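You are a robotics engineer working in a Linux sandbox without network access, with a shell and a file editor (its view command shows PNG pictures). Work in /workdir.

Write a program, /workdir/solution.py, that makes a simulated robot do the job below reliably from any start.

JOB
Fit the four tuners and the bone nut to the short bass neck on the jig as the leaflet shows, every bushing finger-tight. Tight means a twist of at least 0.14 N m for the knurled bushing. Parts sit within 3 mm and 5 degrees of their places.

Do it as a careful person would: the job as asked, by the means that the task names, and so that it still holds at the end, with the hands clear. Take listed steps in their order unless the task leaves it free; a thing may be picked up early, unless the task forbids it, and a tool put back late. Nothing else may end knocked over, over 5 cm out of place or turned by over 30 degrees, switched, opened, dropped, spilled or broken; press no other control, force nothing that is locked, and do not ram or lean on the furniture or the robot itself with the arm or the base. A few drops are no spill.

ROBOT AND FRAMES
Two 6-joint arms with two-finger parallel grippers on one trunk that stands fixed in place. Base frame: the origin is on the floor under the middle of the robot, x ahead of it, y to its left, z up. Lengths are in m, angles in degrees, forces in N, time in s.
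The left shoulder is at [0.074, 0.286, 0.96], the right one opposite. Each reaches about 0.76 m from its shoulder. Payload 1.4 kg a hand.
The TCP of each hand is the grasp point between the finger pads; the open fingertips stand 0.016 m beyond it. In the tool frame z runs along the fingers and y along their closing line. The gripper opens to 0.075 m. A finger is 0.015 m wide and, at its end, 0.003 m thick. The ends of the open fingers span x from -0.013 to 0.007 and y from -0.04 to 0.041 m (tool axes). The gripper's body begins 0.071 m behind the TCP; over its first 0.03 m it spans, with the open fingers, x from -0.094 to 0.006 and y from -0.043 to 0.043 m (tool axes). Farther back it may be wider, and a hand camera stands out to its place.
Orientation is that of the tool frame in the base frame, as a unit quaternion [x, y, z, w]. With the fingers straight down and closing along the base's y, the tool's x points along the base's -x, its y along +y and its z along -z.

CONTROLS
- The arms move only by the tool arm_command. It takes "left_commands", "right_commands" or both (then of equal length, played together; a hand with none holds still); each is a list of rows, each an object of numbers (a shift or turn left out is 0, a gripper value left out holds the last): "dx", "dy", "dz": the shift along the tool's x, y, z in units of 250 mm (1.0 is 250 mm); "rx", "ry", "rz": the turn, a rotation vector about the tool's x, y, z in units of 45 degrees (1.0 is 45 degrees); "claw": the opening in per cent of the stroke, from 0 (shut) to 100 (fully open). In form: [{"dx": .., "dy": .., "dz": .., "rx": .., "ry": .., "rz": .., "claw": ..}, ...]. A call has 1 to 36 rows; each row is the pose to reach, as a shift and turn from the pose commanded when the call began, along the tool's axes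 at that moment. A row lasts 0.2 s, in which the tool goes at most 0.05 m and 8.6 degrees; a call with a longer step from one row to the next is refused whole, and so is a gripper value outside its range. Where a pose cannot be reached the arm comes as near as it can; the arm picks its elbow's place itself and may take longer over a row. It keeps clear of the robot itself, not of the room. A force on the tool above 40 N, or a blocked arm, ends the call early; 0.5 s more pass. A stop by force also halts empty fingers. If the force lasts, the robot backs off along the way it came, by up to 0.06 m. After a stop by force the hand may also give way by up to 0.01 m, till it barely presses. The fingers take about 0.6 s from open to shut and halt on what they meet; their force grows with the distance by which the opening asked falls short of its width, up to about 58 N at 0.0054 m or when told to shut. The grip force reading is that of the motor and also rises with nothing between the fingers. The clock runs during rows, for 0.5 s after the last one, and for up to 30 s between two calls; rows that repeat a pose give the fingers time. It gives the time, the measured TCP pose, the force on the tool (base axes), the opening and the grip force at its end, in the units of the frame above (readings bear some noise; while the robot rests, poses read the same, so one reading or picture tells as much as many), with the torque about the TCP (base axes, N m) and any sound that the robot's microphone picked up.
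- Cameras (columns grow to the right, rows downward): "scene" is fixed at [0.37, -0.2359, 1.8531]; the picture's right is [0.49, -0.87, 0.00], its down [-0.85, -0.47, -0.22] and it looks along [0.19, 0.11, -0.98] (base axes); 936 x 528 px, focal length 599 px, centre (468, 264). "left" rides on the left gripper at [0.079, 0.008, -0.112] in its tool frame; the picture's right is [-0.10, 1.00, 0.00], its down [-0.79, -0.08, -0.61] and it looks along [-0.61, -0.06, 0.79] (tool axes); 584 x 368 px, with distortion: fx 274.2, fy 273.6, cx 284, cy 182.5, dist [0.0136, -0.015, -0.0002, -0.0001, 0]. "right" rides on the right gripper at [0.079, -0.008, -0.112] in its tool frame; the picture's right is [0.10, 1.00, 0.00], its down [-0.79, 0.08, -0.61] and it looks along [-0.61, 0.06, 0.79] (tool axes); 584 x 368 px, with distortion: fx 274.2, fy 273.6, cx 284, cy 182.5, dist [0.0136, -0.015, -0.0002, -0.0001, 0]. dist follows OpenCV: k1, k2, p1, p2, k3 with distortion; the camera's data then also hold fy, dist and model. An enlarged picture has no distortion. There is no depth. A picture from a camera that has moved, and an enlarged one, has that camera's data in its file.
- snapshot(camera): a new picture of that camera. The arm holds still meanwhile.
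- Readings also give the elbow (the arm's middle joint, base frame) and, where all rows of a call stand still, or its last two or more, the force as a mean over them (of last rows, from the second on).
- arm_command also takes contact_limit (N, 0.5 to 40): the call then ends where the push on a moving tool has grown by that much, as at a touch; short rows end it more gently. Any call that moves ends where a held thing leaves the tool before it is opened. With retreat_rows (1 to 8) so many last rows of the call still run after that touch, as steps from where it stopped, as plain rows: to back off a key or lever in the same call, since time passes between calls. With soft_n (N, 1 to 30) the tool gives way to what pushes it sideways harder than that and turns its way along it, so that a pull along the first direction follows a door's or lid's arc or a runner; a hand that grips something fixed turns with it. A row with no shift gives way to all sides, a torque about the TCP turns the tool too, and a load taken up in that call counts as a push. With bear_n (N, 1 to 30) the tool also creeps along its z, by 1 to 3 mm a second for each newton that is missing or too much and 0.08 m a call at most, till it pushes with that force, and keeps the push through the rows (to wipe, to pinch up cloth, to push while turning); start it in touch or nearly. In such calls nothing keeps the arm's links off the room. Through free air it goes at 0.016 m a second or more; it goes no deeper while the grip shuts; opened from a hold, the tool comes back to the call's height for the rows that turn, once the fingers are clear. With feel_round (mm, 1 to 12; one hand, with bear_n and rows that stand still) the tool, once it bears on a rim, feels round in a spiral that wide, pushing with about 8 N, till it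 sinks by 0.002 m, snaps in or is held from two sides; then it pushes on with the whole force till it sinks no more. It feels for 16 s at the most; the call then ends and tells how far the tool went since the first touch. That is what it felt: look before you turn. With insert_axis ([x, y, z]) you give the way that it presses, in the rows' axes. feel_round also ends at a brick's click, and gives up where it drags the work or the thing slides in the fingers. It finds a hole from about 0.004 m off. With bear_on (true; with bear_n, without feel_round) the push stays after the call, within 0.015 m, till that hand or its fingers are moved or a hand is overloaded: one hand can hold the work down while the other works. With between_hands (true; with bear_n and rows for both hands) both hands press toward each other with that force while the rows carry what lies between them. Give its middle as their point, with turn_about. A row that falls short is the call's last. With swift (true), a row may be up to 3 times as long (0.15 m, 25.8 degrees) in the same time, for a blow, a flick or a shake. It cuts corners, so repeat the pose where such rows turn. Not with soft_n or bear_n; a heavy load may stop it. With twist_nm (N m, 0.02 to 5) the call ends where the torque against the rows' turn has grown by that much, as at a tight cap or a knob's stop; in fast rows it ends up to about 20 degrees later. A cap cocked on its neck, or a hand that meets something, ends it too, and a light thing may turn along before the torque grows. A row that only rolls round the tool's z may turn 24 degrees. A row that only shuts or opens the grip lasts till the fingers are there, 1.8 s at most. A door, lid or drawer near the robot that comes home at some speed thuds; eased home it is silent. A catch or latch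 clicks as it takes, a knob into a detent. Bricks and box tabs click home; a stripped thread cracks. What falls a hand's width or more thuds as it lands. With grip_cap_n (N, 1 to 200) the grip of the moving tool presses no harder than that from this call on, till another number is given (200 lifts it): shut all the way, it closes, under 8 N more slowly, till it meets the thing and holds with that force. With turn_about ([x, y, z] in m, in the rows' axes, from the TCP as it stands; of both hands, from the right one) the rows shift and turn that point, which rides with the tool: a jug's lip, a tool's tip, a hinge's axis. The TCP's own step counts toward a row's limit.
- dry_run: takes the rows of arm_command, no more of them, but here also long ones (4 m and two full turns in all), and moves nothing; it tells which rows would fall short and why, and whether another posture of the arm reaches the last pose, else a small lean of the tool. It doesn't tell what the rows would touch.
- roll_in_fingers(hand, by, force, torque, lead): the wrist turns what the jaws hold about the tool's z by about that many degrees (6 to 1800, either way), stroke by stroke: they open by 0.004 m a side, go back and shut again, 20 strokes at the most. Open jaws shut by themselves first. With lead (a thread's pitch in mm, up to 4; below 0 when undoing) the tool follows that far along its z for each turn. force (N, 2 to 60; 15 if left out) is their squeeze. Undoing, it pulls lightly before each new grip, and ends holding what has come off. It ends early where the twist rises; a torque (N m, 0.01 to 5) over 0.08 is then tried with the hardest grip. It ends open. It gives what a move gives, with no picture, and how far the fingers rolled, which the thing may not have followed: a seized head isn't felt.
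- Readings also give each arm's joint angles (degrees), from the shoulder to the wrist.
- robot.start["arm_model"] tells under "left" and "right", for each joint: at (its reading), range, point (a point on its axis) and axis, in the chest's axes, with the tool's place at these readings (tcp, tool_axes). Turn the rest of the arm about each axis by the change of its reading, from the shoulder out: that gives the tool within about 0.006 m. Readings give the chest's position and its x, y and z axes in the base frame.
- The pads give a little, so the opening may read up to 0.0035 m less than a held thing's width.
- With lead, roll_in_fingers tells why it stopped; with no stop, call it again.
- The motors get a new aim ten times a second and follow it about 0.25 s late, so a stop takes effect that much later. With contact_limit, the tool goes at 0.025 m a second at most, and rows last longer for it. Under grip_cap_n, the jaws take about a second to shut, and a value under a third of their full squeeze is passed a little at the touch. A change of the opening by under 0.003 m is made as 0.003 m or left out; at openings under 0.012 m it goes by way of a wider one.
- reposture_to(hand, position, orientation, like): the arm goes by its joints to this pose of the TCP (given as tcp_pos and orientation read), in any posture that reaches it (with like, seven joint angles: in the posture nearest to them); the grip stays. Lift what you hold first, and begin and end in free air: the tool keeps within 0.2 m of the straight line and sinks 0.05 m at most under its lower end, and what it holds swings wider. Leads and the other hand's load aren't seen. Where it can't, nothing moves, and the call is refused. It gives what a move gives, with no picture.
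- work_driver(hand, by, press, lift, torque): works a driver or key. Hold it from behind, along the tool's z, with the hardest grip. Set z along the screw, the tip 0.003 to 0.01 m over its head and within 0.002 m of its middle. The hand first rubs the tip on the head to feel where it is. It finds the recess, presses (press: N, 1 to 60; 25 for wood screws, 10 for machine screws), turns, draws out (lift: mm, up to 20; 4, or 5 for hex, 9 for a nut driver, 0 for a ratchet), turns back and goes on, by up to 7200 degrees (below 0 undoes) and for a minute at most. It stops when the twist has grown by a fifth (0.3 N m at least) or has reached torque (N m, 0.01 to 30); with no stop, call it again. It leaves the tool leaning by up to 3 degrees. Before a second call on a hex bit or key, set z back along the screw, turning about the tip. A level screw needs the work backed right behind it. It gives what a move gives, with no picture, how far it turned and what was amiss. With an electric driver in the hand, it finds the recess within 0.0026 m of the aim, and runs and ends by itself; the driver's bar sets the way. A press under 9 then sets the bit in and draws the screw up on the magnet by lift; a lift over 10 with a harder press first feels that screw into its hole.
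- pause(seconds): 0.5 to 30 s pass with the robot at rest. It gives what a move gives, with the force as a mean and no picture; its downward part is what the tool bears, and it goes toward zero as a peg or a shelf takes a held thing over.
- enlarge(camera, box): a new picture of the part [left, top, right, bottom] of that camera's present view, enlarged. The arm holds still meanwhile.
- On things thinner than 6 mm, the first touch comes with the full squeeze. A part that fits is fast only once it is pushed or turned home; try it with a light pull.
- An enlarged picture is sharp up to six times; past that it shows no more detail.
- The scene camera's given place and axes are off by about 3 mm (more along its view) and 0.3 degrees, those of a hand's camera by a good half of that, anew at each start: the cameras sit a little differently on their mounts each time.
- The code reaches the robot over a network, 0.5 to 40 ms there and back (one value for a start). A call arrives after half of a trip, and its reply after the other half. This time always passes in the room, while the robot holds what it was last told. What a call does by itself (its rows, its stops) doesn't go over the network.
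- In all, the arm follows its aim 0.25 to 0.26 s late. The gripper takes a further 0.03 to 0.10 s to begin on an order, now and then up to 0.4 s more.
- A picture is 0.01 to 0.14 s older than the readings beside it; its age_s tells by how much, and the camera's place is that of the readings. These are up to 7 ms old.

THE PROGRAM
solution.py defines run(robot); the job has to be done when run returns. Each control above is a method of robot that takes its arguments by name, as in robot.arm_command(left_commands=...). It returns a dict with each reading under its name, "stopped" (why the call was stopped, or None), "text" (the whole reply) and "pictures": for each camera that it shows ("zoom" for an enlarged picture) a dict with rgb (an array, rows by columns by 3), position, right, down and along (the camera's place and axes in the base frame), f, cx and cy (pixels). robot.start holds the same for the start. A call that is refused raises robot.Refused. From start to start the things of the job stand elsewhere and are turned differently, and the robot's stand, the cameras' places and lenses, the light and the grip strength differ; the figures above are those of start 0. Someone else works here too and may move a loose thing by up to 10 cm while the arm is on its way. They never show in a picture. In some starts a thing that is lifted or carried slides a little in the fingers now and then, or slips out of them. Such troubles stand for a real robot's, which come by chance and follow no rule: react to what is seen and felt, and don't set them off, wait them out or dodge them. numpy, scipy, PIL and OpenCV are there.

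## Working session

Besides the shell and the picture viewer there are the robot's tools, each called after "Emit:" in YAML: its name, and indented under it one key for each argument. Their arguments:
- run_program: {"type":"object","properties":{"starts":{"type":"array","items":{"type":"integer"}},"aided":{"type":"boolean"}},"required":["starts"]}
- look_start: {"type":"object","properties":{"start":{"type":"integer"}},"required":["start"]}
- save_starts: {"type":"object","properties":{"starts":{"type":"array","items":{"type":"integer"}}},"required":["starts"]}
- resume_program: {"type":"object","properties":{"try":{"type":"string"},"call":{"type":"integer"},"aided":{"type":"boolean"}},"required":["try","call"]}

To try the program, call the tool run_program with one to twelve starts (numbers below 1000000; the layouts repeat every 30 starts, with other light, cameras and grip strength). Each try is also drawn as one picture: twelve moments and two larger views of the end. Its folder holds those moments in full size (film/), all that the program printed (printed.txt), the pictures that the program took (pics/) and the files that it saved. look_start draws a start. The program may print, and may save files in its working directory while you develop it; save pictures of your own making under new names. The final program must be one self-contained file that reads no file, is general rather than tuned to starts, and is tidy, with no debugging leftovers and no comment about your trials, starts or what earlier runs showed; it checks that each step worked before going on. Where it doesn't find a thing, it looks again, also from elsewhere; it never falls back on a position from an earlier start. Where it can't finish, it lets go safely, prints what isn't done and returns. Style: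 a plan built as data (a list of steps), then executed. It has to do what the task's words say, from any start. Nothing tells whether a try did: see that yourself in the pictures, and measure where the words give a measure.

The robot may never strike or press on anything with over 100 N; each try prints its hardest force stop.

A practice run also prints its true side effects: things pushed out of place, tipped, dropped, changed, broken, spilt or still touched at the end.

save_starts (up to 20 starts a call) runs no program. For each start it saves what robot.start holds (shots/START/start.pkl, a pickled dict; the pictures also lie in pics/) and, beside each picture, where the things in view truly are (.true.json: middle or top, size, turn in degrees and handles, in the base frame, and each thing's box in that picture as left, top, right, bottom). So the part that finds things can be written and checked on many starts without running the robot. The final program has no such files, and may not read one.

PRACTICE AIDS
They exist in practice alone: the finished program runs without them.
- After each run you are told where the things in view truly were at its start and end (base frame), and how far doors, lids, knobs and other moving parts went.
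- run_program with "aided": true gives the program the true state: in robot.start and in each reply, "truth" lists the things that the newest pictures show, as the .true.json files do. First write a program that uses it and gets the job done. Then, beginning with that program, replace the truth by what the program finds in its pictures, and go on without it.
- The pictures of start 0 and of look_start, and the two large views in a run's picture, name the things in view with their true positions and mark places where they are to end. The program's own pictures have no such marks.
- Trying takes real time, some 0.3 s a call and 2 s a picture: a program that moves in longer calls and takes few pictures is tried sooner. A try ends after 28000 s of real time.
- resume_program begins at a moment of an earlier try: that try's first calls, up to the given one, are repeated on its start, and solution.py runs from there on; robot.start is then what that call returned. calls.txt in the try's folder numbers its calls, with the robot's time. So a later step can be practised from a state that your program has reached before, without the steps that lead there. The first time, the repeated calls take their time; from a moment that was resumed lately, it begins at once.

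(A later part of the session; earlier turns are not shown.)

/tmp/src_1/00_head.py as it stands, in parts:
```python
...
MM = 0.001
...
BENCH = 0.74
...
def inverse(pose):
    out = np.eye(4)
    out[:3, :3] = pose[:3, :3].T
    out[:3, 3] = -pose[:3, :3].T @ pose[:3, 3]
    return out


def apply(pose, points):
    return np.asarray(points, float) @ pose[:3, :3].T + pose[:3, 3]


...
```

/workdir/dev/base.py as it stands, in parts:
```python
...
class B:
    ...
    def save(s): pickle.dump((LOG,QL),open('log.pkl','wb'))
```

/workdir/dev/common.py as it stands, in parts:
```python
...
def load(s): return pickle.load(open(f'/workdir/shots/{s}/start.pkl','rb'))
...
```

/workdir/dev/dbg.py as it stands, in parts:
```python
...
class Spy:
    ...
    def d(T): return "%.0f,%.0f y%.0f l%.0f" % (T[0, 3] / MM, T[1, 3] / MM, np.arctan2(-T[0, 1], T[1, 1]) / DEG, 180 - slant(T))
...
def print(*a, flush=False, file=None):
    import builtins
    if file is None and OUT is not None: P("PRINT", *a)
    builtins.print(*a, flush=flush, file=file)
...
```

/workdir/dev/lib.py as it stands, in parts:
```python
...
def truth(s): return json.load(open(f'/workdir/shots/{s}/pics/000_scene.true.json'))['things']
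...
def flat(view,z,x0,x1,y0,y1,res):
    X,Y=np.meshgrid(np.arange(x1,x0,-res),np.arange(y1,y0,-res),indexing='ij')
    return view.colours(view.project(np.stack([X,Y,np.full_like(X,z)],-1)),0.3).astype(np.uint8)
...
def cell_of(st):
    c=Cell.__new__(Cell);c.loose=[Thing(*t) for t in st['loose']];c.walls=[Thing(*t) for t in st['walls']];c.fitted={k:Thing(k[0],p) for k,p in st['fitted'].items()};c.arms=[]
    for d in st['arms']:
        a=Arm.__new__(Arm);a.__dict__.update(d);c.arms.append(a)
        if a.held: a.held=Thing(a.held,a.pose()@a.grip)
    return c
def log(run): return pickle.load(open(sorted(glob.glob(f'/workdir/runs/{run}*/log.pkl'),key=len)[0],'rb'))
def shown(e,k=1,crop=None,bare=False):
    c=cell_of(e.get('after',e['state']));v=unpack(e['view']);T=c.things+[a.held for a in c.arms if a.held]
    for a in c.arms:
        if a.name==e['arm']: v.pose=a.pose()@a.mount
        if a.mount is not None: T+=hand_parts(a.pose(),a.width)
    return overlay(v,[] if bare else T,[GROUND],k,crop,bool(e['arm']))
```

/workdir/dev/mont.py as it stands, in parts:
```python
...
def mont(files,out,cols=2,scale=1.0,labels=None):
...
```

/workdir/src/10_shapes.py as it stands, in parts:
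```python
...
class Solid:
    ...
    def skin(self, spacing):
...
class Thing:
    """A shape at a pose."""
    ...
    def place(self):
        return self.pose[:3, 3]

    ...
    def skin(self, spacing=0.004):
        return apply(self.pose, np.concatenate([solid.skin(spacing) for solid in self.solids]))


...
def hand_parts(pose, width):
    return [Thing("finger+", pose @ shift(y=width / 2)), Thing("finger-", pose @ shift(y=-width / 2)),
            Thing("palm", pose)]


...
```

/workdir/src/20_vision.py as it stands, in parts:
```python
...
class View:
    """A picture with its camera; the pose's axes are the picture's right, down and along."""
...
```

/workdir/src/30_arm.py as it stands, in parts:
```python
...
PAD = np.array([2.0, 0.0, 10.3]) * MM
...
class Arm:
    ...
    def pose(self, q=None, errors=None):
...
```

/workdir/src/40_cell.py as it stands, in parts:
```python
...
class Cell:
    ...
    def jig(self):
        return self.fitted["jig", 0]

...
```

View /tmp/a.png

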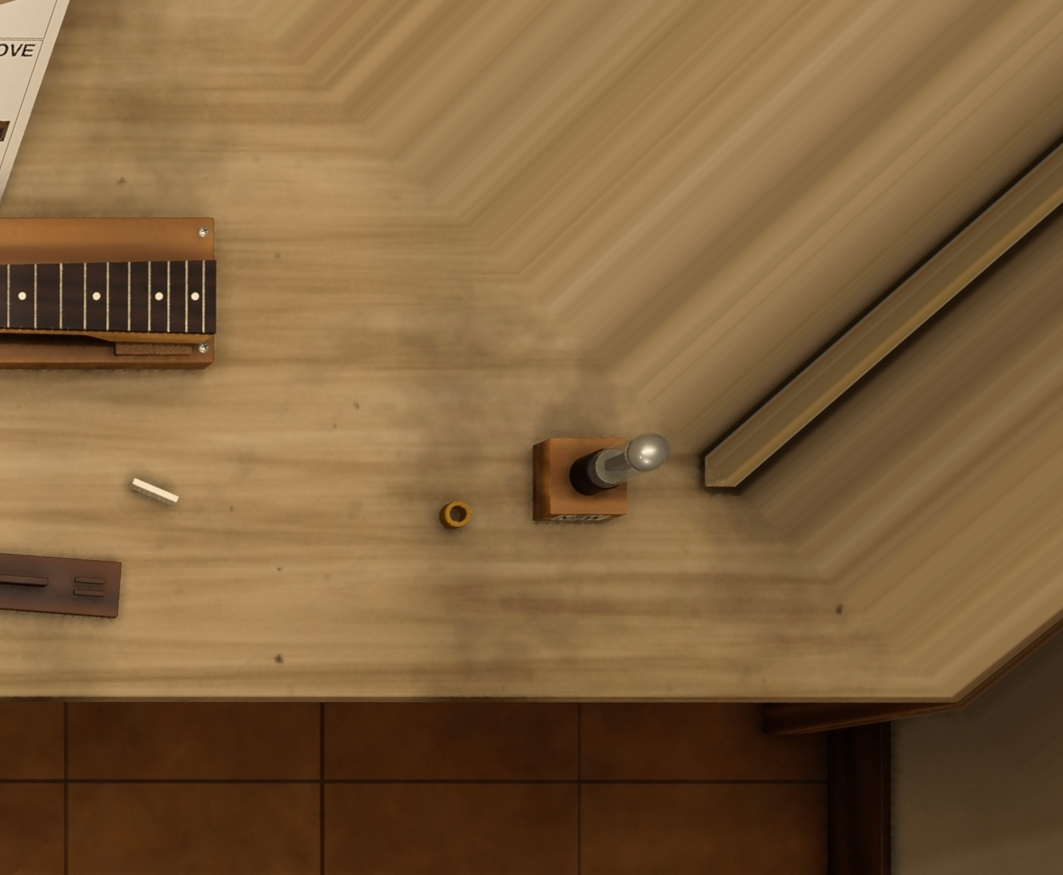

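```bash
cd /workdir/dev; cat mont.py; cat > t84.py <<'E'
from lib import *
import pickle
ims=[]
for s in range(20):
    st=pickle.load(open(f'/workdir/shots/{s}/start.pkl','rb')); v=View(st['pictures']['scene'])
    T=truth(s)
    o=[(t['name'],np.round(t['centre'],3).tolist(),np.round(t.get('size',0),3).tolist()) for t in T if t['name'] not in('bass tuner','washer','knurled bushing','bone nut','short bass neck')]
    print(s,o,'bush ymin %.3f'%min(t['centre'][1] for t in T if t['name']=='knurled bushing'))
    ims.append(flat(v,BENCH,0.25,0.95,-0.85,0.75,0.004))
Image.fromarray(np.vstack([np.hstack(ims[i:i+4]) for i in range(0,20,4)])).save('/tmp/a.png')
E
python t84.py
```

```text
import sys
from PIL import Image, ImageDraw
def mont(files,out,cols=2,scale=1.0,labels=None):
    ims=[Image.open(f).convert('RGB') if isinstance(f,str) else Image.fromarray(f) for f in files]
    ims=[i.resize((int(i.width*scale),int(i.height*scale)),Image.LANCZOS) for i in ims]
    w=max(i.width for i in ims);h=max(i.height for i in ims)
    rows=(len(ims)+cols-1)//cols
    M=Image.new('RGB',(w*cols,h*rows))
    for k,i in enumerate(ims):
        M.paste(i,((k%cols)*w,(k//cols)*h))
        lab=labels[k] if labels else (files[k][-40:] if isinstance(files[k],str) else str(k))
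        ImageDraw.Draw(M).text(((k%cols)*w+3,(k//cols)*h+3),lab,fill=(0,255,255))
    M.save(out)
if __name__=='__main__':
    mont(sys.argv[4:],sys.argv[1],int(sys.argv[2]),float(sys.argv[3]))
0 [('washer rest', [0.494, -0.226, 0.747], [0.25, 0.044, 0.015]), ('valve', [0.568, -0.695, 0.793], [0.032, 0.032, 0.091])] bush ymin -0.560
1 [('washer rest', [0.436, 0.016, 0.747], [0.25, 0.044, 0.015]), ('valve', [0.518, -0.445, 0.793], [0.032, 0.032, 0.091])] bush ymin -0.254
2 [('valve', [0.518, -0.495, 0.793], [0.032, 0.032, 0.091]), ('washer rest', [0.414, 0.014, 0.747], [0.25, 0.044, 0.015])] bush ymin -0.332
3 [('valve', [0.468, -0.445, 0.793], [0.032, 0.032, 0.091]), ('valve holder', [0.468, -0.445, 0.751], [0.06, 0.06, 0.022])] bush ymin -0.297
4 [('washer rest', [0.422, 0.054, 0.747], [0.25, 0.044, 0.015])] bush ymin -0.355
5 [('valve', [0.518, -0.445, 0.793], [0.032, 0.032, 0.091]), ('washer rest', [0.436, 0.058, 0.747], [0.25, 0.044, 0.015])] bush ymin -0.281
6 [('valve', [0.568, -0.495, 0.793], [0.032, 0.032, 0.091]), ('washer rest', [0.497, -0.036, 0.747], [0.25, 0.044, 0.015])] bush ymin -0.270
7 [('washer rest', [0.383, -0.01, 0.747], [0.25, 0.044, 0.015])] bush ymin -0.277
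8 [('washer rest', [0.499, 0.006, 0.747], [0.25, 0.044, 0.015])] bush ymin -0.356
9 [('washer rest', [0.483, -0.11, 0.747], [0.25, 0.044, 0.015]), ('valve', [0.568, -0.595, 0.793], [0.032, 0.032, 0.091])] bush ymin -0.474
10 [('washer rest', [0.469, 0.092, 0.747], [0.25, 0.044, 0.015])] bush ymin -0.316
11 [('washer rest', [0.483, -0.062, 0.747], [0.25, 0.044, 0.015]), ('valve', [0.568, -0.545, 0.793], [0.032, 0.032, 0.091])] bush ymin -0.401
12 [('valve', [0.568, -0.445, 0.793], [0.032, 0.032, 0.091]), ('valve holder', [0.568, -0.445, 0.751], [0.06, 0.06, 0.022])] bush ymin -0.216
13 [('valve', [0.468, -0.495, 0.793], [0.032, 0.032, 0.091]), ('valve holder', [0.468, -0.495, 0.751], [0.06, 0.06, 0.022])] bush ymin -0.334
14 [('washer rest', [0.433, 0.003, 0.747], [0.25, 0.044, 0.015])] bush ymin -0.321
15 [('valve', [0.568, -0.445, 0.793], [0.032, 0.032, 0.091]), ('valve holder', [0.568, -0.445, 0.751], [0.06, 0.06, 0.022])] bush ymin -0.264
16 [('valve', [0.468, -0.395, 0.793], [0.032, 0.032, 0.091]), ('valve holder', [0.468, -0.395, 0.751], [0.06, 0.06, 0.022])] bush ymin -0.227
17 [('washer rest', [0.477, -0.017, 0.747], [0.25, 0.044, 0.015]), ('valve', [0.568, -0.495, 0.793], [0.032, 0.032, 0.091])] bush ymin -0.298
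18 [('washer rest', [0.483, -0.081, 0.747], [0.25, 0.044, 0.015]), ('valve', [0.568, -0.545, 0.793], [0.032, 0.032, 0.091])] bush ymin -0.399
19 [('washer rest', [0.416, -0.028, 0.747], [0.25, 0.044, 0.015])] bush ymin -0.319
```

View /tmp/a.png

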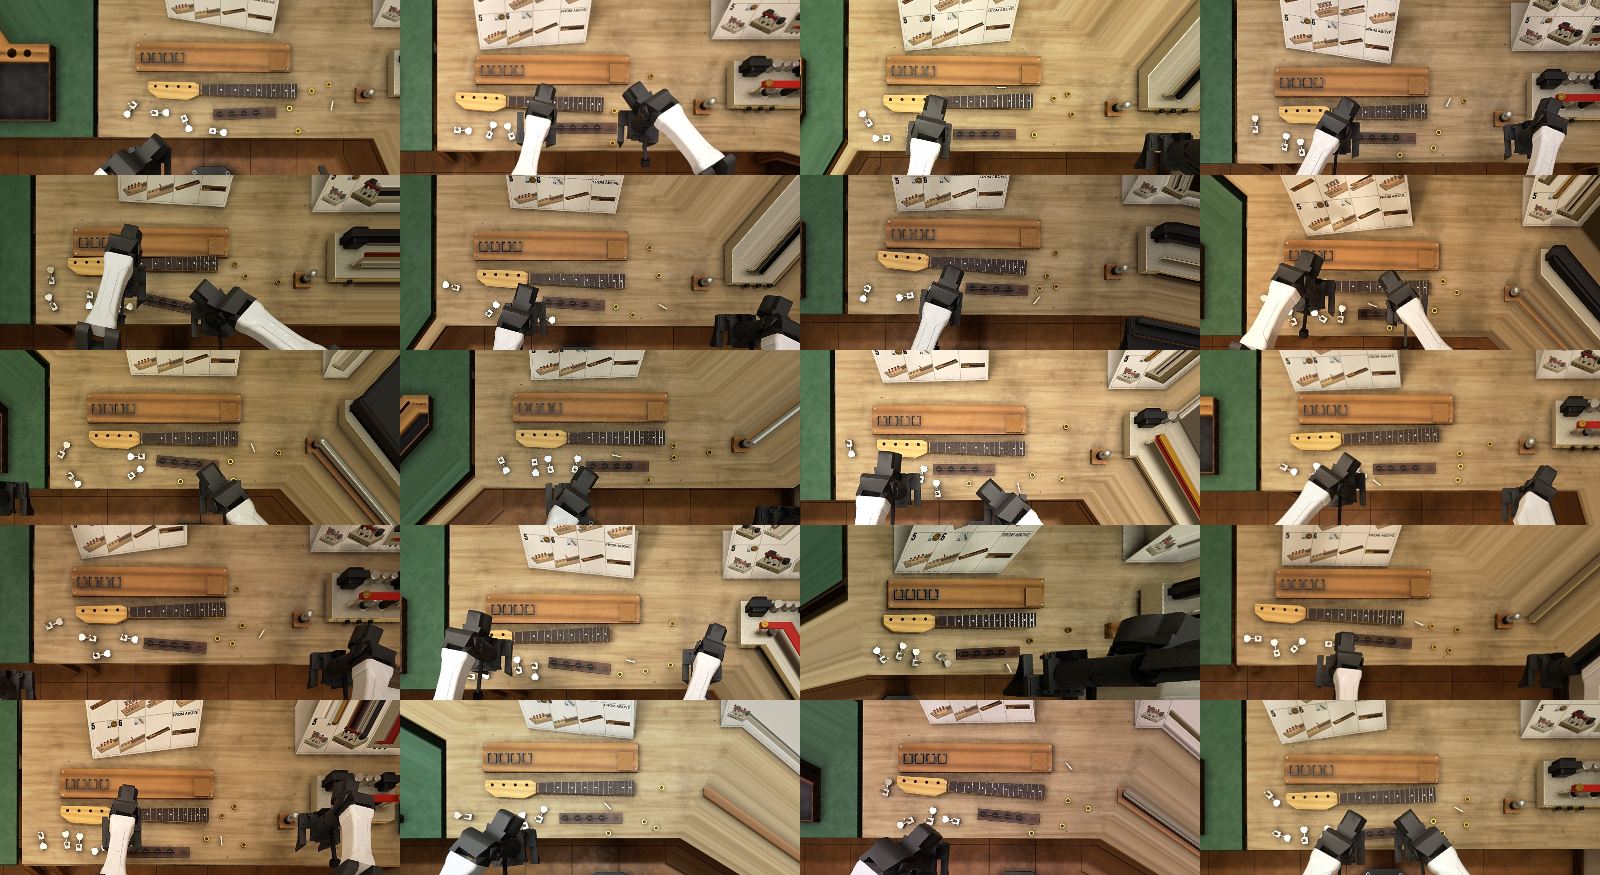

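```bash
cd /workdir; awk -F'[][ ]' '$2>=355 && $2<=470' runs/035_start9/log.txt | cut -c1-170 | sed 's/cpu [0-9.]* //' 
```

```text
[355 521s] look l [-0.3  0.2 -0.3  0.1  0.1 -0. ] q 0.73 n 513 el 51/50 c 2
[355 521s]  refit bushing [ 0.  -0.   0.5  0.   0.  -0. ] q 0.66 n 58 at [ 0. -0. 54.]
[355 521s]  accept bushing [ 0.  -0.   0.5  0.   0.  -0. ] True
[355 521s] STEP bushing 1 tight
[355 521s] SWEEP left lean 64 yaw 48..-54
[357 524s] look l [ 0.1  0.6  2.1 -0.  -0.1 -0.1] q 0.83 n 283 el 84/83 c 2
[359 527s]  settle [-1.5 -6.6 -7.7 -0.1  0.9 -0.1] -> [ 0.2 -0.5 -1.3  0.2  0.2  0.1] 2 steps 
[362 532s] look l [-0.6 -0.3 -1.  -0.   0.1  0. ] q 0.48 n 366 el 43/42 c 2
[363 535s] STROKE f0 short w 33.8 start [ 1.3 -0.5  2.2] 1 trim [ 0.5 -0.2  0.9] end [1.7 1.7 5.6] h 5.5 twist 0.06
[365 538s] look l [-0.  -0.1 -0.1 -0.  -0.1 -0. ] q 0.59 n 370 el 41/39 c 2
[366 544s] STROKE f20 long w 19.8 start [ 0.2 -1.5  1. ] 1 trim [ 0.6 -0.8  1.3] end [0.1 1.6 1.8] h 5.8 twist 0.09
[368 550s] look l [-0.2  0.1  0.  -0.  -0.1  0. ] q 0.61 n 371 el 41/40 c 2
[369 556s] STROKE f20 long w 19.8 start [ 1.4 -1.7 -0.1] 1 trim [ 1.2 -1.5  1.2] end [-0.   1.7  0. ] h 5.7 twist 0.07
[371 561s] look l [-0.2 -0.  -0.1 -0.  -0.1  0. ] q 0.62 n 372 el 40/39 c 2
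[372 568s] STROKE f20 long w 20.2 start [ 0.7 -2.5 -0.4] 1 trim [ 1.5 -2.4  1.1] end [0.4 2.  0.4] h 5.6 twist 0.09
[374 573s] look l [-0.1  0.   0.2  0.   0.   0. ] q 0.55 n 370 el 38/37 c 2
[375 580s] STROKE f20 long w 19.8 start [-0.5 -0.4 -1.5] 1 trim [ 1.3 -2.6  0.5] end [ 0.4  1.7 -0.3] h 5.3 twist 0.11
[377 586s] look l [ 0.2 -0.1  0.1 -0.  -0.   0. ] q 0.61 n 359 el 38/36 c 2
[378 592s] STROKE f20 long w 19.8 start [-1.5 -0.  -0.1] 1 trim [ 0.7 -2.6  0.4] end [0.3 1.6 0.7] h 5.0 twist 0.09
[380 598s] look l [ 0.   0.1 -0.  -0.  -0.   0. ] q 0.60 n 368 el 39/38 c 2
[381 605s] STROKE f20 long w 19.8 start [ 0.  -0.7 -0.5] 1 trim [ 0.7 -2.9  0.2] end [0.2 1.4 0.9] h 4.7 twist 0.10
[383 610s] look l [-0.2 -0.  -0.   0.   0.   0. ] q 0.53 n 349 el 40/39 c 2
[384 617s] STROKE f20 long w 20.2 start [0.2 0.8 0.4] 1 trim [ 0.8 -2.6  0.4] end [1.3 0.5 1.1] h 4.7 twist 0.12
[386 622s] look l [-0.1  0.1 -0.  -0.   0.  -0. ] q 0.51 n 380 el 39/38 c 2
[387 629s] STROKE f20 long w 19.8 start [-0.4 -0.9  0.3] 1 trim [ 0.6 -3.   0.5] end [0.2 1.3 1.1] h 4.3 twist 0.10
[389 634s] look l [ 0.   0.1  0.1  0.   0.  -0. ] q 0.53 n 348 el 39/38 c 2
[390 641s] STROKE f20 long w 19.8 start [-1.7 -0.4  0.3] 1 trim [-0.1 -3.1  0.6] end [0.8 1.1 2.2] h 3.9 twist 0.10
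[392 646s] look l [-0.1 -0.  -0.1  0.   0.  -0. ] q 0.51 n 352 el 40/39 c 2
[393 653s] STROKE f20 long w 20.2 start [ 0.6 -0.1 -0.1] 1 trim [ 0.1 -3.1  0.6] end [1.2 1.  1. ] h 3.8 twist 0.06
[395 658s] look l [-0.1  0.  -0.   0.   0.1 -0.1] q 0.51 n 411 el 41/40 c 2
[396 665s] STROKE f20 long w 19.8 start [ 0.4 -1.   0.1] 1 trim [ 0.3 -3.5  0.7] end [1.  0.7 0.8] h 3.4 twist 0.09
[398 671s] look l [ 0.   0.1  0.1  0.   0.  -0. ] q 0.51 n 336 el 40/39 c 2
[399 678s] STROKE f20 long w 19.8 start [ 0.6  0.7 -1.1] 1 trim [ 0.6 -3.2  0.2] end [1.4 0.8 0.7] h 2.9 twist 0.07
[401 683s] look l [-0.1  0.  -0.2  0.   0.  -0. ] q 0.52 n 385 el 40/39 c 2
[402 691s] STROKE f20 long w 19.8 start [-1.1  0.6 -0.9] 1 trim [ 0.1 -3.  -0.2] end [0.6 1.5 1.5] h 2.7 twist 0.07
[404 696s] look l [ 0.1  0.3 -0.1  0.   0.  -0.1] q 0.50 n 438 el 40/39 c 2
[405 703s] STROKE f20 long w 20.2 start [-1.5 -0.2 -0.5] 1 trim [-0.5 -3.  -0.3] end [1.1 0.9 1.6] h 2.5 twist 0.08
[407 708s] look l [ 0.   0.  -0.1  0.   0.1 -0.1] q 0.52 n 408 el 41/40 c 2
[408 715s] STROKE f20 long w 20.2 start [-0.7  0.  -1.1] 1 trim [-0.8 -3.  -0.8] end [1.3 1.1 2.2] h 1.9 twist 0.09
[410 720s] look l [ 0.1  0.1  0.2 -0.   0.  -0. ] q 0.48 n 438 el 41/40 c 2
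[411 727s] STROKE f20 long w 19.8 start [-1.4  0.5 -1.2] 1 trim [-1.4 -2.8 -1.2] end [1.4 0.6 2.4] h 1.6 twist 0.10
[413 732s] look l [ 0.   0.1 -0.2  0.   0.  -0.1] q 0.48 n 445 el 41/40 c 2
[414 739s] STROKE f20 long w 19.8 start [-1.5 -0.1 -1.8] 1 trim [-2.  -2.9 -2. ] end [0.5 1.2 0.7] h 1.1 twist 0.11
[416 744s] look l [ 0.   0.1  0.1 -0.  -0.  -0. ] q 0.47 n 462 el 42/41 c 2
[417 751s] STROKE f20 long w 19.8 start [ 0.2 -1.5 -1.5] 1 trim [-1.9 -3.5 -2.6] end [1.2 0.6 1.9] h 1.0 twist 0.12
[419 756s] look l [ 0.1 -0.3 -0.2  0.  -0.2  0.1] q 0.49 n 474 el 40/39 c 2
[421 760s] look l [ 0.   1.4  0.1 -0.   0.  -0. ] q 0.47 n 438 el 37/36 c 2
[423 764s] look l [ 0.4  0.3  0.9 -0.1  0.   0. ] q 0.46 n 442 el 41/40 c 2
[424 771s] STROKE f20 long w 20.2 start [-0.7 -0.2 -1.6] 3 trim [-2.4 -0.6 -4.3] end [ 0.9 -1.6 -0. ] h 0.7 twist 0.13
[426 776s] look l [-0.2 -1.3 -0.4  0.  -0.   0. ] q 0.55 n 469 el 43/42 c 2
[428 780s] look l [-0.1  0.7 -0.4  0.   0.  -0. ] q 0.49 n 432 el 38/37 c 2
[430 784s] look l [ 0.2  0.3  0.9 -0.1 -0.   0. ] q 0.47 n 457 el 41/40 c 2
[431 791s] STROKE f20 long w 20.2 start [-2.1 -1.1 -1.4] 3 trim [-2.7 -0.2 -4.4] end [ 0.8 -0.6  1.2] h 0.1 twist 0.09
[433 797s] look l [ 0.1 -1.1 -0.6  0.1 -0.2  0.1] q 0.53 n 465 el 42/41 c 2
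[435 800s] look l [-0.4  0.2 -0.2  0.   0.1 -0. ] q 0.48 n 454 el 38/37 c 2
[437 804s] look l [ 0.1  0.1  0.8 -0.   0.  -0. ] q 0.48 n 445 el 42/41 c 2
[438 808s] STROKE f200 short w 19.4 start [-1.3 -0.2 -2.5] 3 trim [-3.5 -1.1 -5.7] end [-1.8 -0.1 -3.5] h -0.1 twist 0.06
[440 810s] look l [-0.1 -1.  -0.4  0.1 -0.1  0.1] q 0.54 n 468 el 42/41 c 2
[442 814s] look l [ 0.1  1.2 -0.  -0.   0.  -0. ] q 0.49 n 460 el 39/38 c 2
[444 818s] look l [ 0.2  0.5  0.7 -0.1  0.  -0. ] q 0.49 n 465 el 41/40 c 2
[445 825s] STROKE f20 long w 19.8 start [-2.2 -1.1 -1.5] 3 trim [-3.8 -0.6 -5.6] end [-0.1 -0.8  1.3] h 0.0 twist 0.13
[447 830s] look l [-0.  -1.4  0.3  0.  -0.   0. ] q 0.53 n 453 el 43/42 c 2
[449 834s] look l [-0.1  1.1 -0.9  0.   0.  -0. ] q 0.49 n 449 el 38/37 c 2
[451 838s] look l [-0.2 -0.1  0.5  0.  -0.   0. ] q 0.53 n 487 el 41/40 c 2
[453 842s] look l [ 0.3  0.5 -0.5 -0.   0.  -0. ] q 0.49 n 457 el 38/37 c 2
[455 846s] look l [-0.2 -1.1  0.8 -0.  -0.  -0. ] q 0.51 n 458 el 41/40 c 2
[455 846s] PRINT bushing 1 tight: the fingers do not get round the bushing
[457 849s]  fingers 45.5 -> 45.4  0 N
[469 858s] SURVEY [('bushing', 3), ('rest', 1), ('nut', 1)]
[469 858s] SWEEP left lean 64 yaw 36..-54
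```

```bash
cd /workdir; awk -F'[][ ]' '$2>=338 && $2<=356' runs/035_start15/log.txt | cut -c1-170 | sed 's/cpu [0-9.]* //'; echo; awk -F'[][ ]' '$2>=490 && $2<=506' runs/035_start15/log.txt | cut -c1-170 | sed 's/cpu [0-9.]* //'; echo; awk -F'[][ ]' '($2>=905 && $2<=926) || ($2>=990 && $2<=1005)' runs/035_start9/log.txt | cut -c1-250 | sed 's/cpu [0-9.]* //'
```

```text
[338 632s] STROKE f20 long w 19.8 start [-1.2 -0.1 -0.9] 1 trim [-1.3 -1.5  0.2] end [-0.7 -0.6 -0.5] h 2.1 twist 0.11
[340 638s] look l [0.1 0.1 0.1 0.  0.  0. ] q 0.58 n 301 el 55/52 c 4
[341 646s] STROKE f20 long w 19.8 start [-0.8 -0.5 -1.9] 1 trim [-1.7 -1.7 -0.6] end [-1.4 -0.2 -1.7] h 0.9 twist 0.11
[343 652s] look l [ 0.1  0.1  0.1 -0.   0.   0. ] q 0.59 n 296 el 55/53 c 4
[344 660s] STROKE f20 long w 19.8 start [-1.4 -0.2 -1.1] 1 trim [-2.2 -1.7 -1.1] end [-1.6 -0.4 -1.2] h 1.7 twist 0.11
[346 666s] look l [ 0.1  0.1  0.1 -0.  -0.   0. ] q 0.60 n 285 el 55/52 c 4
[347 673s] STROKE f20 long w 19.8 start [-1.6  0.7 -2. ] 1 trim [-2.9 -1.4 -1.9] end [-1.3 -0.6 -1.8] h 1.3 twist 0.09
[349 679s] look l [ 0.   0.1  0.1 -0.  -0.   0. ] q 0.58 n 303 el 56/53 c 5
[350 687s] STROKE f20 long w 19.8 start [-1.4 -1.  -1.6] 1 trim [-3.4 -1.8 -2.5] end [-2.4  0.  -1.7] h 1.1 twist 0.05
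[352 693s] look l [-0.  -0.  -0.1 -0.   0.  -0. ] q 0.31 n 456 el 56/54 c 5
[352 693s] PRINT bushing 1 tight: the left camera does not show what it should
[354 696s]  fingers 45.5 -> 45.5  0 N

[490 1089s] look l [-0.   0.1 -0.   0.  -0.   0. ] q 0.58 n 301 el 34/28 c 5
[491 1097s] STROKE f20 long w 19.8 start [-0.3 -0.  -0.1] 1 trim [-1.7 -3.5 -4.1] end [-0.2 -1.   1.4] h 2.1 twist 0.08
[493 1103s] look l [-0.1  0.1 -0.   0.   0.  -0. ] q 0.57 n 306 el 34/29 c 5
[494 1111s] STROKE f20 long w 19.8 start [-0.3 -0.2 -0.4] 1 trim [-1.8 -3.6 -4.3] end [ 0.1 -1.1  0.9] h 1.7 twist 0.09
[496 1117s] look l [-0.  -0.1  0.  -0.  -0.  -0. ] q 0.58 n 300 el 34/28 c 5
[497 1125s] STROKE f20 long w 19.8 start [-0.7 -0.1 -0.7] 1 trim [-2.1 -3.6 -4.6] end [ 0.1 -0.6  0.8] h 1.3 twist 0.13
[499 1131s] look l [ 0.1  0.  -0.1 -0.   0.  -0. ] q 0.56 n 310 el 35/30 c 5
[500 1138s] STROKE f20 long w 20.0 start [-1.  -0.1 -1. ] 1 trim [-2.5 -3.6 -5. ] end [-0.6 -0.5  1.1] h 1.0 twist 0.11
[502 1145s] look l [-0.  -0.1 -0.  -0.  -0.  -0. ] q 0.19 n 453 el 36/31 c 5
[502 1145s] PRINT bushing 2 tight: the left camera does not show what it should
[504 1149s]  fingers 45.8 -> 45.2  0 N

[905 1992s] STROKE f20 long w 19.8 start [ 0.6 -1.8 -0. ] 1 trim [-2.2  1.1 -3.2] end [ 0.3 -2.4 -0.7] h 3.5 twist 0.14
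[907 1996s] look l [-0.  -0.   0.2 -0.   0.  -0. ] q 0.65 n 640 el 48/48 c -1
[908 2002s] STROKE f20 long w 20.2 start [-1.  -2.8  1.4] 1 trim [-2.6 -0.  -2.6] end [-1.  -2.5 -0.2] h 3.5 twist 0.14
[910 2006s] look l [ 0.  -0.   0.1 -0.   0.   0. ] q 0.64 n 649 el 49/49 c -1
[911 2011s] STROKE f20 long w 19.4 start [ 2.2 -1.3  1.7] 1 trim [-1.8 -0.6 -1.9] end [ 1.1 -2.8 -0.1] h 3.1 twist 0.12
[913 2015s] look l [-0.   0.1 -0.1  0.   0.   0. ] q 0.67 n 666 el 47/48 c -1
[914 2020s] STROKE f20 long w 20.2 start [ 0.2 -1.4  0.3] 1 trim [-1.7 -1.1 -1.8] end [-0.8 -2.1 -1.5] h 3.0 twist 0.13
[916 2024s] look l [ 0.   0.  -0.1  0.   0.   0. ] q 0.66 n 656 el 48/48 c -0
[917 2030s] STROKE f20 long w 19.8 start [ 0.4 -0.7  2. ] 1 trim [-1.5 -1.4 -1. ] end [-0.4 -2.3  0.3] h 2.9 twist 0.08
[919 2034s] look l [-0.3  0.  -0.8  0.  -0.  -0. ] q 0.68 n 631 el 45/46 c -1
[920 2039s] STROKE f20 long w 20.2 start [-2.1  0.2 -0. ] 1 trim [-2.4 -1.3 -1. ] end [-1.8 -1.5  0.2] h 2.9 twist 0.08
[922 2043s] look l [ 0.2 -0.   0.5 -0.  -0.  -0. ] q 0.66 n 588 el 47/47 c -1
[923 2045s]   ! stopped in row 5 (left hand): the force on the tool passed its limit at 40 N (the readings are from after the stop); the commanded pose is now the measured one []
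[923 2045s]   HALT time_s: 2045.1 | left_tcp_pos: [0.6999, 0.1264, 0.8018] | left_orientation: [-0.154, 0.848, 0.096, 0.499] | left_ft_force: [-3.0, 1.0, 0.7] | left_moment: [-0.01, -0.02, -0.06] | left_grip_width: 0.0342 | left_grip_force: 0.2 | lef
[923 2045s] PRINT bushing 4 tight: the left arm was stopped: stopped in row 5 (left hand): the force on the tool passed its limit at 40 N (the readings are from after the stop); the commanded pose is now the measured one
[925 2048s]  fingers 46.2 -> 46.1  0 N
[991 2230s] look l [ 0.1 -0.1 -0.1  0.   0.  -0. ] q 0.68 n 644 el 37/38 c -1
[992 2236s] STROKE f20 long w 19.8 start [ 1.6  0.2 -1.1] 1 trim [-1.2 -3.1 -2.6] end [ 0.2 -2.4 -1.3] h 0.1 twist 0.19
[994 2241s] look l [ 0.1 -0.1  0.  -0.   0.   0. ] q 0.65 n 664 el 36/37 c -1
[995 2244s] STROKE f200 short w 19.1 start [-0.6 -0.9  1.8] 1 trim [-1.5 -3.4 -1.9] end [ 0.9 -1.7  0.9] h 0.1 twist 0.23
[997 2247s] look l [ 0. -0.  0. -0.  0.  0.] q 0.67 n 654 el 37/38 c -1
[998 2250s] STROKE f200 short w 19.8 start [ 0.4 -0.7 -0.8] 1 trim [-1.3 -3.7 -2.2] end [ 0.1 -1.5 -1.5] h 0.0 twist 0.27
[1000 2254s] look l [-0.  0.  0. -0.  0.  0.] q 0.68 n 624 el 36/37 c -1
[1001 2257s]   ! stopped in row 11 (left hand): the held thing left the tool; the commanded pose is now the measured one []
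[1001 2257s]   HALT time_s: 2257.4 | left_tcp_pos: [0.7005, 0.1323, 0.8171] | left_orientation: [0.053, 0.879, -0.012, 0.473] | left_ft_force: [-0.1, 0.3, 0.4] | left_mean force: [-1.38, -0.38, 1.61] | left_moment: [0.03, 0.05, 0.05] | left_grip_widt
[1001 2257s] STROKE f200 short w 13.3 start [-0.9  0.2 -1.8] 1 trim [-1.6 -3.6 -2.9] end [ 2.3 -1.6 -9.8] h -0.1 twist None
[1003 2260s] look l [-0. -0.  0.  0.  0. -0.] q 0.29 n 650 el 36/37 c -1
[1003 2260s] PRINT bushing 4 tight: the left camera does not show what it should
[1005 2264s]  fingers 46.2 -> 46.1  0 N
```

```bash
cd /workdir/dev; cat > t85.py <<'E'
from lib import *
ims=[];labs=[]
for run,ns in (('035_start15',(349,352,499,502)),('035_start9',(1000,1003))):
    L=log(run)
    for n in ns:
        e=[x for x in L if x['n']==n and x['tag']=='look'][0]
        ims.append(shown(e,1)); labs.append(f'{run} {n}')
mont(ims,'/tmp/a.png',2,1.2,labs)
E
python t85.py
```

```text
(no output)
```

View /tmp/a.png

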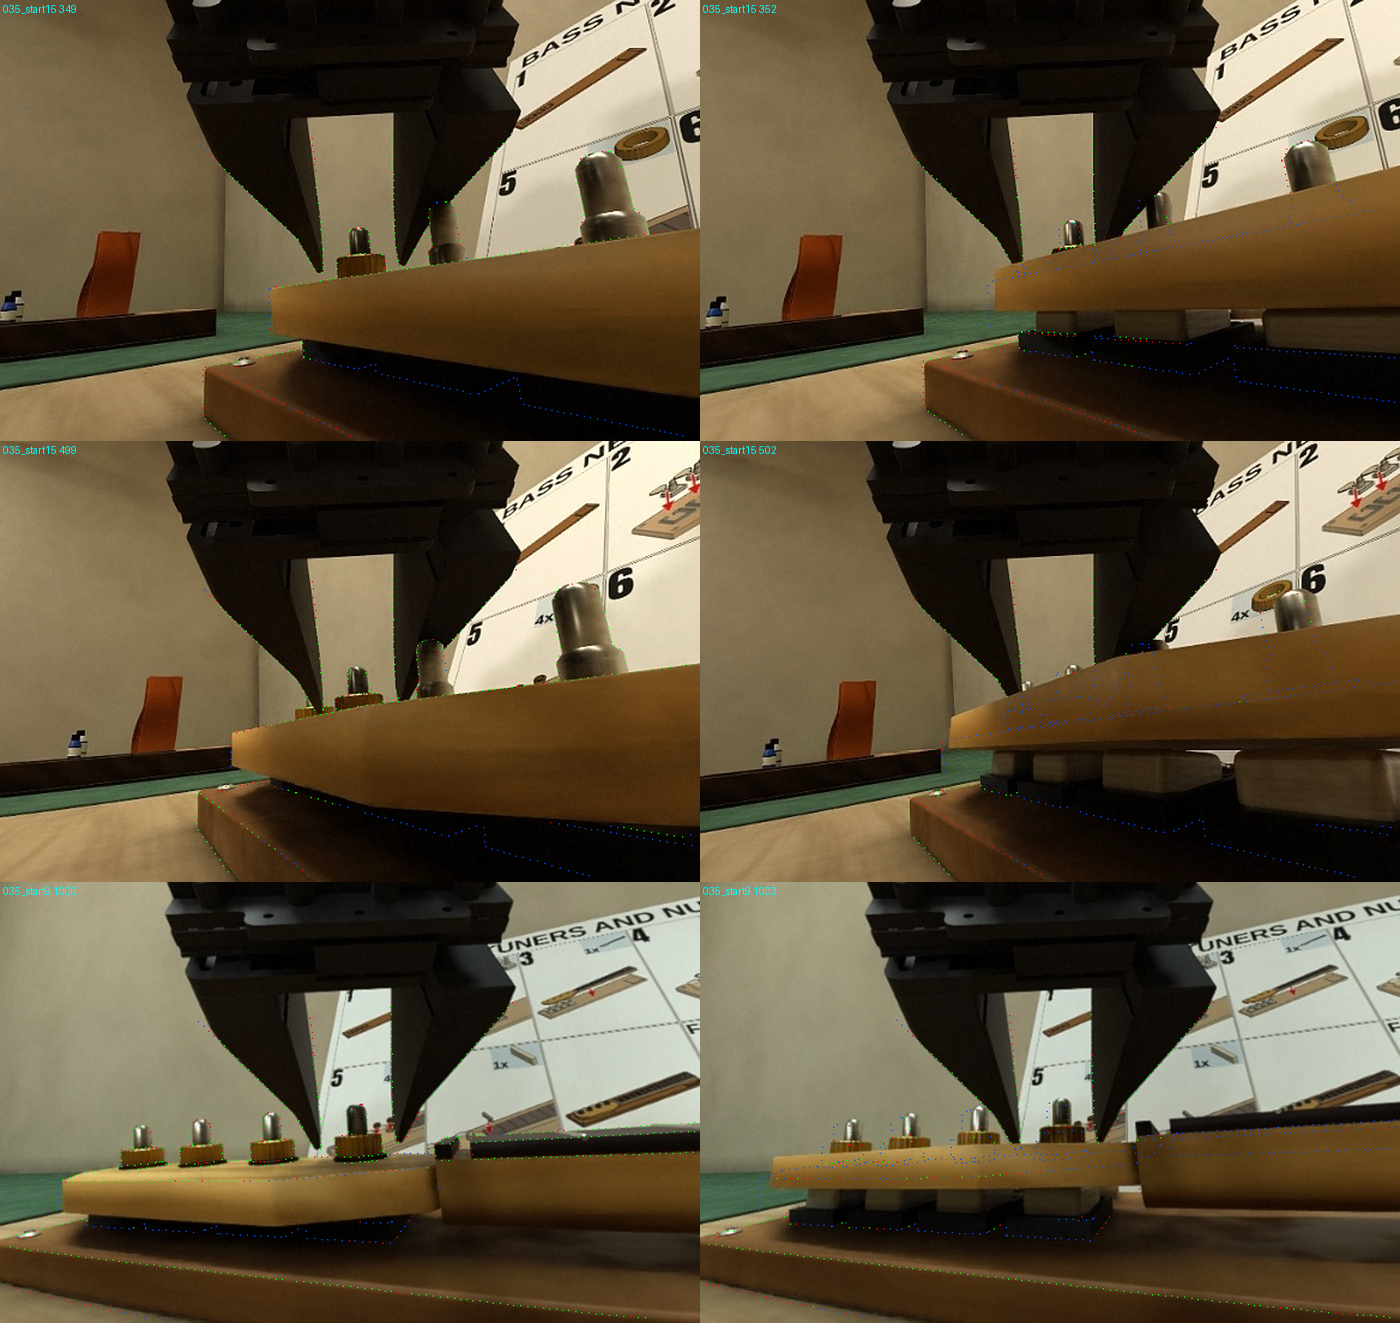

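```bash
cd /workdir/dev; grep -H SWEEP ../runs/035_*/log.txt | cut -c9-; cat > t86.py <<'E'
from lib import *
def clear(c,a,skip):
    out=[]
    T=[t for k,t in c.fitted.items() if k!=skip]+c.loose
    pts=np.concatenate([t.skin(0.0015) for t in T]); who=np.concatenate([[t.kind[:4]]*len(t.skin(0.0015)) for t in T]); tree=cKDTree(pts)
    for p in hand_parts(a.pose(),a.width)[:2]+[Thing('camera',a.pose())]:
        s=p.skin(0.002); d,i=tree.query(s); k=d.argmin()
        out.append('%s %.1f %s %s'%(p.kind,d[k]/MM,who[i[k]],np.round(apply(inverse(c.jig.pose),s[k])/MM).astype(int)))
    return ' | '.join(out)+' low %.1f'%((s[:,2].min()-BENCH)/MM)
for run,lo,hi,b in (('035_start15',325,352,0),('035_start15',484,502,1),('035_start9',404,455,0),('035_start9',913,923,3)):
    print(run)
    for e in log(run):
        if e['tag']=='look' and lo<=e['n']<=hi:
            c=cell_of(e['state']); print(e['n'],clear(c,c.arms[0],('bushing',b)))
E
python t86.py
```

```text
035_start15/log.txt:[280 393s] SWEEP left lean 64 yaw 54..-42
035_start15/log.txt:[366 705s] SWEEP left lean 68 yaw 36..-42
035_start15/log.txt:[424 815s] SWEEP left lean 64 yaw 60..-42
035_start15/log.txt:[516 1158s] SWEEP left lean 48 yaw 42..-30
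035_start15/log.txt:[575 1264s] SWEEP left lean 60 yaw 48..-48
035_start16/log.txt:[288 422s] SWEEP left lean 44 yaw 78..-48
035_start16/log.txt:[395 740s] SWEEP left lean 52 yaw 84..-60
035_start16/log.txt:[515 1114s] SWEEP left lean 48 yaw 78..-66
035_start16/log.txt:[617 1464s] SWEEP left lean 52 yaw 72..-72
035_start3/log.txt:[260 365s] SWEEP left lean 44 yaw 78..-54
035_start3/log.txt:[349 679s] SWEEP left lean 44 yaw 78..-60
035_start3/log.txt:[449 1034s] SWEEP left lean 40 yaw 72..-66
035_start3/log.txt:[564 1393s] SWEEP left lean 52 yaw 72..-72
035_start5/log.txt:[270 373s] SWEEP left lean 60 yaw 54..-42
035_start5/log.txt:[414 776s] SWEEP left lean 60 yaw 60..-48
035_start5/log.txt:[562 1251s] SWEEP left lean 60 yaw 54..-54
035_start5/log.txt:[743 1821s] SWEEP left lean 56 yaw 48..-54
035_start9/log.txt:[355 521s] SWEEP left lean 64 yaw 48..-54
035_start9/log.txt:[469 858s] SWEEP left lean 64 yaw 36..-54
035_start9/log.txt:[535 991s] SWEEP left lean 56 yaw 36..-54
035_start9/log.txt:[684 1426s] SWEEP left lean 56 yaw 30..-54
035_start9/log.txt:[856 1867s] SWEEP left lean 60 yaw 24..-54
035_start9/log.txt:[938 2058s] SWEEP left lean 56 yaw 24..-54
035_start9/log.txt:[1018 2274s] SWEEP left lean 64 yaw 30..-36
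035_start15
325 finger+ 7.4 neck [-14  12  53] | finger- 0.8 tune [  2 -42  70] | camera 5.1 neck [ -57 -119   48] low 23.4
328 finger+ 7.3 wash [-12  10  54] | finger- 0.9 tune [  2 -42  70] | camera 3.9 neck [ -55 -120   48] low 23.4
331 finger+ 7.0 neck [-14  13  53] | finger- 0.5 tune [  2 -42  70] | camera 3.6 neck [ -55 -118   47] low 22.6
334 finger+ 7.3 neck [-15  13  53] | finger- 0.8 tune [  0 -42  71] | camera 4.2 neck [ -56 -119   47] low 22.9
337 finger+ 6.9 wash [-11  12  53] | finger- 0.7 tune [  2 -42  70] | camera 2.8 neck [ -54 -119   47] low 22.1
340 finger+ 6.8 neck [-14  14  53] | finger- 0.5 tune [  2 -42  70] | camera 3.6 neck [ -55 -117   48] low 21.9
343 finger+ 6.5 wash [-11  12  53] | finger- 0.7 tune [  2 -42  70] | camera 2.3 neck [ -54 -118   46] low 20.7
346 finger+ 6.4 wash [-11  11  53] | finger- 0.7 tune [  1 -42  71] | camera 2.0 neck [ -54 -119   46] low 20.9
349 finger+ 6.4 neck [-13  14  52] | finger- 1.0 tune [  2 -43  71] | camera 2.5 neck [ -54 -117   47] low 20.4
352 finger+ 4.2 neck [-18  14  50] | finger- 0.3 tune [ -1 -47  70] | camera 7.5 neck [ -59 -115   48] low 18.9
035_start15
484 finger+ 5.9 neck [-16 -33  52] | finger- 1.0 tune [  1 -86  71] | camera 3.4 jig [ -53 -176   21] low 20.9
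487 finger+ 6.0 neck [-16 -33  52] | finger- 0.9 tune [  1 -86  71] | camera 3.2 jig [ -52 -177   21] low 20.8
490 finger+ 6.0 neck [-15 -34  52] | finger- 0.7 tune [  1 -87  71] | camera 3.2 jig [ -52 -177   21] low 20.9
493 finger+ 5.8 neck [-16 -33  52] | finger- 0.7 tune [  1 -87  71] | camera 3.0 jig [ -52 -177   21] low 20.5
496 finger+ 5.8 neck [-16 -33  52] | finger- 0.7 tune [  2 -87  71] | camera 3.2 jig [ -52 -177   21] low 20.6
499 finger+ 5.7 neck [-15 -33  52] | finger- 0.6 tune [  2 -87  70] | camera 2.6 jig [ -52 -176   21] low 20.0
502 finger+ 7.6 neck [-18 -36  54] | finger- 0.2 tune [  1 -88  70] | camera 5.5 jig [ -56 -179   22] low 22.4
035_start9
404 finger+ 6.7 neck [-12  15  53] | finger- 0.4 tune [  1 -45  70] | camera 13.9 neck [ -65 -111   50] low 21.3
407 finger+ 6.7 neck [-13  15  53] | finger- 0.2 tune [  1 -43  70] | camera 15.0 neck [ -66 -111   51] low 22.2
410 finger+ 6.2 wash [-10  12  53] | finger- 0.3 tune [  1 -43  70] | camera 14.1 neck [ -65 -111   50] low 21.1
413 finger+ 6.6 neck [-12  15  53] | finger- 0.5 tune [  0 -42  70] | camera 13.5 neck [ -64 -111   50] low 21.0
416 finger+ 6.4 neck [-14  16  52] | finger- 0.3 tune [ -1 -43  70] | camera 15.5 neck [ -66 -109   51] low 21.0
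419 finger+ 4.3 neck [-16  11  50] | finger- 0.4 tune [ -4 -45  68] | camera 18.6 neck [ -70 -111   49] low 18.7
421 finger+ 4.5 wash [-6 10 52] | finger- 0.2 tune [  3 -46  70] | camera 9.7 neck [ -61 -114   49] low 19.5
423 finger+ 6.0 neck [-13  15  52] | finger- 0.1 tune [  0 -44  70] | camera 14.0 neck [ -65 -111   49] low 20.4
426 finger+ 2.0 neck [-17  14  48] | finger- 0.6 wash [ 8 -8 47] | camera 19.6 neck [ -71 -109   46] low 15.7
428 finger+ 4.9 wash [-6 10 53] | finger- 0.4 tune [  1 -42  70] | camera 10.2 neck [ -61 -113   49] low 20.0
430 finger+ 5.1 neck [-11  16  51] | finger- 0.1 tune [ -1 -43  70] | camera 12.3 neck [ -63 -110   50] low 18.9
433 finger+ 1.6 neck [-18  16  47] | finger- 0.4 tune [ -4 -44  66] | camera 18.4 neck [ -70 -108   46] low 15.8
435 finger+ 5.2 wash [-7 12 53] | finger- 0.2 tune [  0 -42  70] | camera 10.0 neck [ -61 -112   49] low 19.6
437 finger+ 5.9 neck [-12  15  52] | finger- 0.0 tune [  1 -44  70] | camera 13.1 neck [ -64 -111   50] low 19.5
440 finger+ 1.8 neck [-18  14  48] | finger- 0.5 tune [ -4 -44  68] | camera 19.3 neck [ -71 -110   46] low 15.3
442 finger+ 4.3 wash [-7 11 52] | finger- 0.3 tune [  2 -42  69] | camera 9.7 neck [ -61 -112   48] low 18.6
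444 finger+ 5.0 neck [-11  16  51] | finger- 0.1 tune [ -1 -43  70] | camera 11.9 neck [ -63 -110   49] low 18.7
447 finger+ 1.2 neck [-19  14  47] | finger- 0.5 wash [  7 -10  47] | camera 20.2 neck [ -71 -110   46] low 15.6
449 finger+ 4.8 wash [-6 12 52] | finger- 0.2 tune [  2 -43  70] | camera 9.4 neck [ -60 -112   49] low 19.3
451 finger+ 2.4 neck [-16  15  48] | finger- 0.2 wash [ 9 -7 48] | camera 18.2 neck [ -69 -108   47] low 16.4
453 finger+ 4.9 wash [-6 12 52] | finger- 0.4 tune [  3 -44  70] | camera 9.4 neck [ -60 -111   48] low 18.9
455 finger+ 2.0 neck [-19  16  48] | finger- 0.3 wash [ 7 -9 48] | camera 18.4 neck [ -70 -109   47] low 16.1
035_start9
913 finger+ 6.5 neck [  -7 -115   52] | finger- 6.4 wash [   8 -148   53] | camera 66.6 jig [-111 -211   49] low 31.6
916 finger+ 4.8 neck [  -6 -118   51] | finger- 4.9 neck [   8 -151   51] | camera 66.0 jig [-111 -211   48] low 29.6
919 finger+ 6.9 wash [  -3 -119   53] | finger- 7.0 neck [  10 -150   53] | camera 64.2 jig [-109 -213   47] low 31.3
922 finger+ 10.3 tune [  -4 -120   58] | finger- 12.7 neck [  10 -151   59] | camera 67.0 jig [-112 -214   49] low 35.9
```

```bash
cd /workdir/dev; cat > t87.py <<'E'
from lib import *
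ims=[];labs=[]
L=log('035_start9')
for n in (916,919,922):
    e=[x for x in L if x['n']==n and x['tag']=='look'][0]
    ims.append(shown(e,3,(200,90,380,200))); labs.append(f'{n}')
    c=cell_of(e['state']); a=c.arms[0]
    print(n,apply(inverse(c.jig.pose),apply(a.pose(),PAD))/MM,a.reading,a.aim-a.reading,c.fitted['bushing',3].place[2])
e=[x for x in L if x['n']>922 and x['tag']=='look'][0]; ims.append(shown(e,1)); labs.append(str(e['n']))
mont(ims,'/tmp/a.png',2,1.2,labs)
S=pickle.load(open('../runs/035_start9/sends.pkl','rb'))
for s in S:
    if 914<=s['n']<=926: print(s['n'],s['by'],s['r0'],s['r1'],s['aims'][-1]-s['r1'],s['force'],s['width'],len(s['aims']))
E
python t87.py; sed -n 921,925p ../runs/035_start9/calls.txt; grep -A0 HALT ../runs/035_start9/log.txt | cut -c1-60
```

```text
916 [  -0.43 -134.34   56.31] [ 22.8   72.09  47.58   9.08 127.99  25.6 ] [ 0.17  1.51 -1.35  1.35  0.84  0.81] 0.7907805964902178
919 [   2.15 -135.19   58.41] [ 22.83  73.14  45.11  10.6  128.28  25.8 ] [0.16 0.47 0.94 0.02 0.56 0.63] 0.7906601985158147
922 [   1.9  -136.13   63.88] [ 22.85  71.8   46.69   9.69 127.98  25.81] [ 0.16  1.4  -0.22  0.85  0.86  0.67] 0.7906832164172606
914 ['follow', 'swing', 'stroke'] [ 22.69  71.9   47.48   9.48 127.89  26.  ] [  6.19  72.54  45.8   10.99  49.91 -30.7 ] [-0.01  1.63 -1.48  0.94 -1.17 -0.88] [-6.1, 0.6, 0.5] 0.0202 11
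915 ['follow', 'swing', 'swing_back'] [  6.19  72.54  45.8   10.99  49.91 -30.7 ] [ 22.8   72.09  47.58   9.08 127.99  25.6 ] [ 0.17  1.51 -1.35  1.35  0.84  0.81] [-5.7, 1.4, 1.5] 0.0342 11
917 ['follow', 'swing', 'stroke'] [ 22.8   72.09  47.58   9.08 127.99  25.6 ] [  6.15  73.07  44.88  11.89  49.81 -30.6 ] [ 0.04  1.08 -0.5  -0.01 -1.07 -0.97] [-6.3, 0.9, -0.6] 0.0198 11
918 ['follow', 'swing', 'swing_back'] [  6.15  73.07  44.88  11.89  49.81 -30.6 ] [ 22.83  73.14  45.11  10.6  128.28  25.8 ] [0.16 0.47 0.94 0.02 0.56 0.63] [-4.9, 2.9, 0.8] 0.0338 11
920 ['follow', 'swing', 'stroke'] [ 22.83  73.14  45.11  10.6  128.28  25.8 ] [  6.29  72.81  45.28  10.98  50.21 -30.4 ] [-0.11  1.49 -1.14  1.11 -1.48 -1.15] [-5.8, 0.4, 0.1] 0.0202 11
921 ['follow', 'swing', 'swing_back'] [  6.29  72.81  45.28  10.98  50.21 -30.4 ] [ 22.85  71.8   46.69   9.69 127.98  25.81] [ 0.16  1.4  -0.22  0.85  0.86  0.67] [-2.8, 1.5, 0.7] 0.0342 11
924 ['let_go', 'stand_down', 'take_stock'] [ 22.65  71.19  50.89   5.4  127.21  24.3 ] [ 22.7   71.38  50.02   6.12 127.31  24.6 ] [-0.11  1.03  0.77 -1.09 -0.06 -0.21] [-5.1, 1.3, 0.9] 0.0342 1
925 ['fingers', 'fingers', 'let_go'] [ 22.7   71.38  50.02   6.12 127.31  24.6 ] [ 22.72  71.38  50.     6.21 127.3   24.5 ] [-0.13  1.03  0.78 -1.18 -0.05 -0.11] [0.0, -0.2, 0.5] 0.0461 1
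926 ['follow', 'line', 'withdraw'] [ 22.72  71.38  50.     6.21 127.3   24.5 ] [ 23.83  66.43  57.01   5.   128.49  26.1 ] [ 0.33 -1.8   0.83 -1.86  0.52  0.03] [5.1, -2.1, -1.5] 0.0461 2
921 2043.3 s arm_command
922 2043.3 s snapshot
923 2045.1 s arm_command
924 2046.0 s arm_command
925 2048.0 s arm_command
[632 1330s]   HALT time_s: 1329.6 | left_tcp_pos: [0.7079, 0
--
[923 2045s]   HALT time_s: 2045.1 | left_tcp_pos: [0.6999, 0
--
[1001 2257s]   HALT time_s: 2257.4 | left_tcp_pos: [0.7005, 
```

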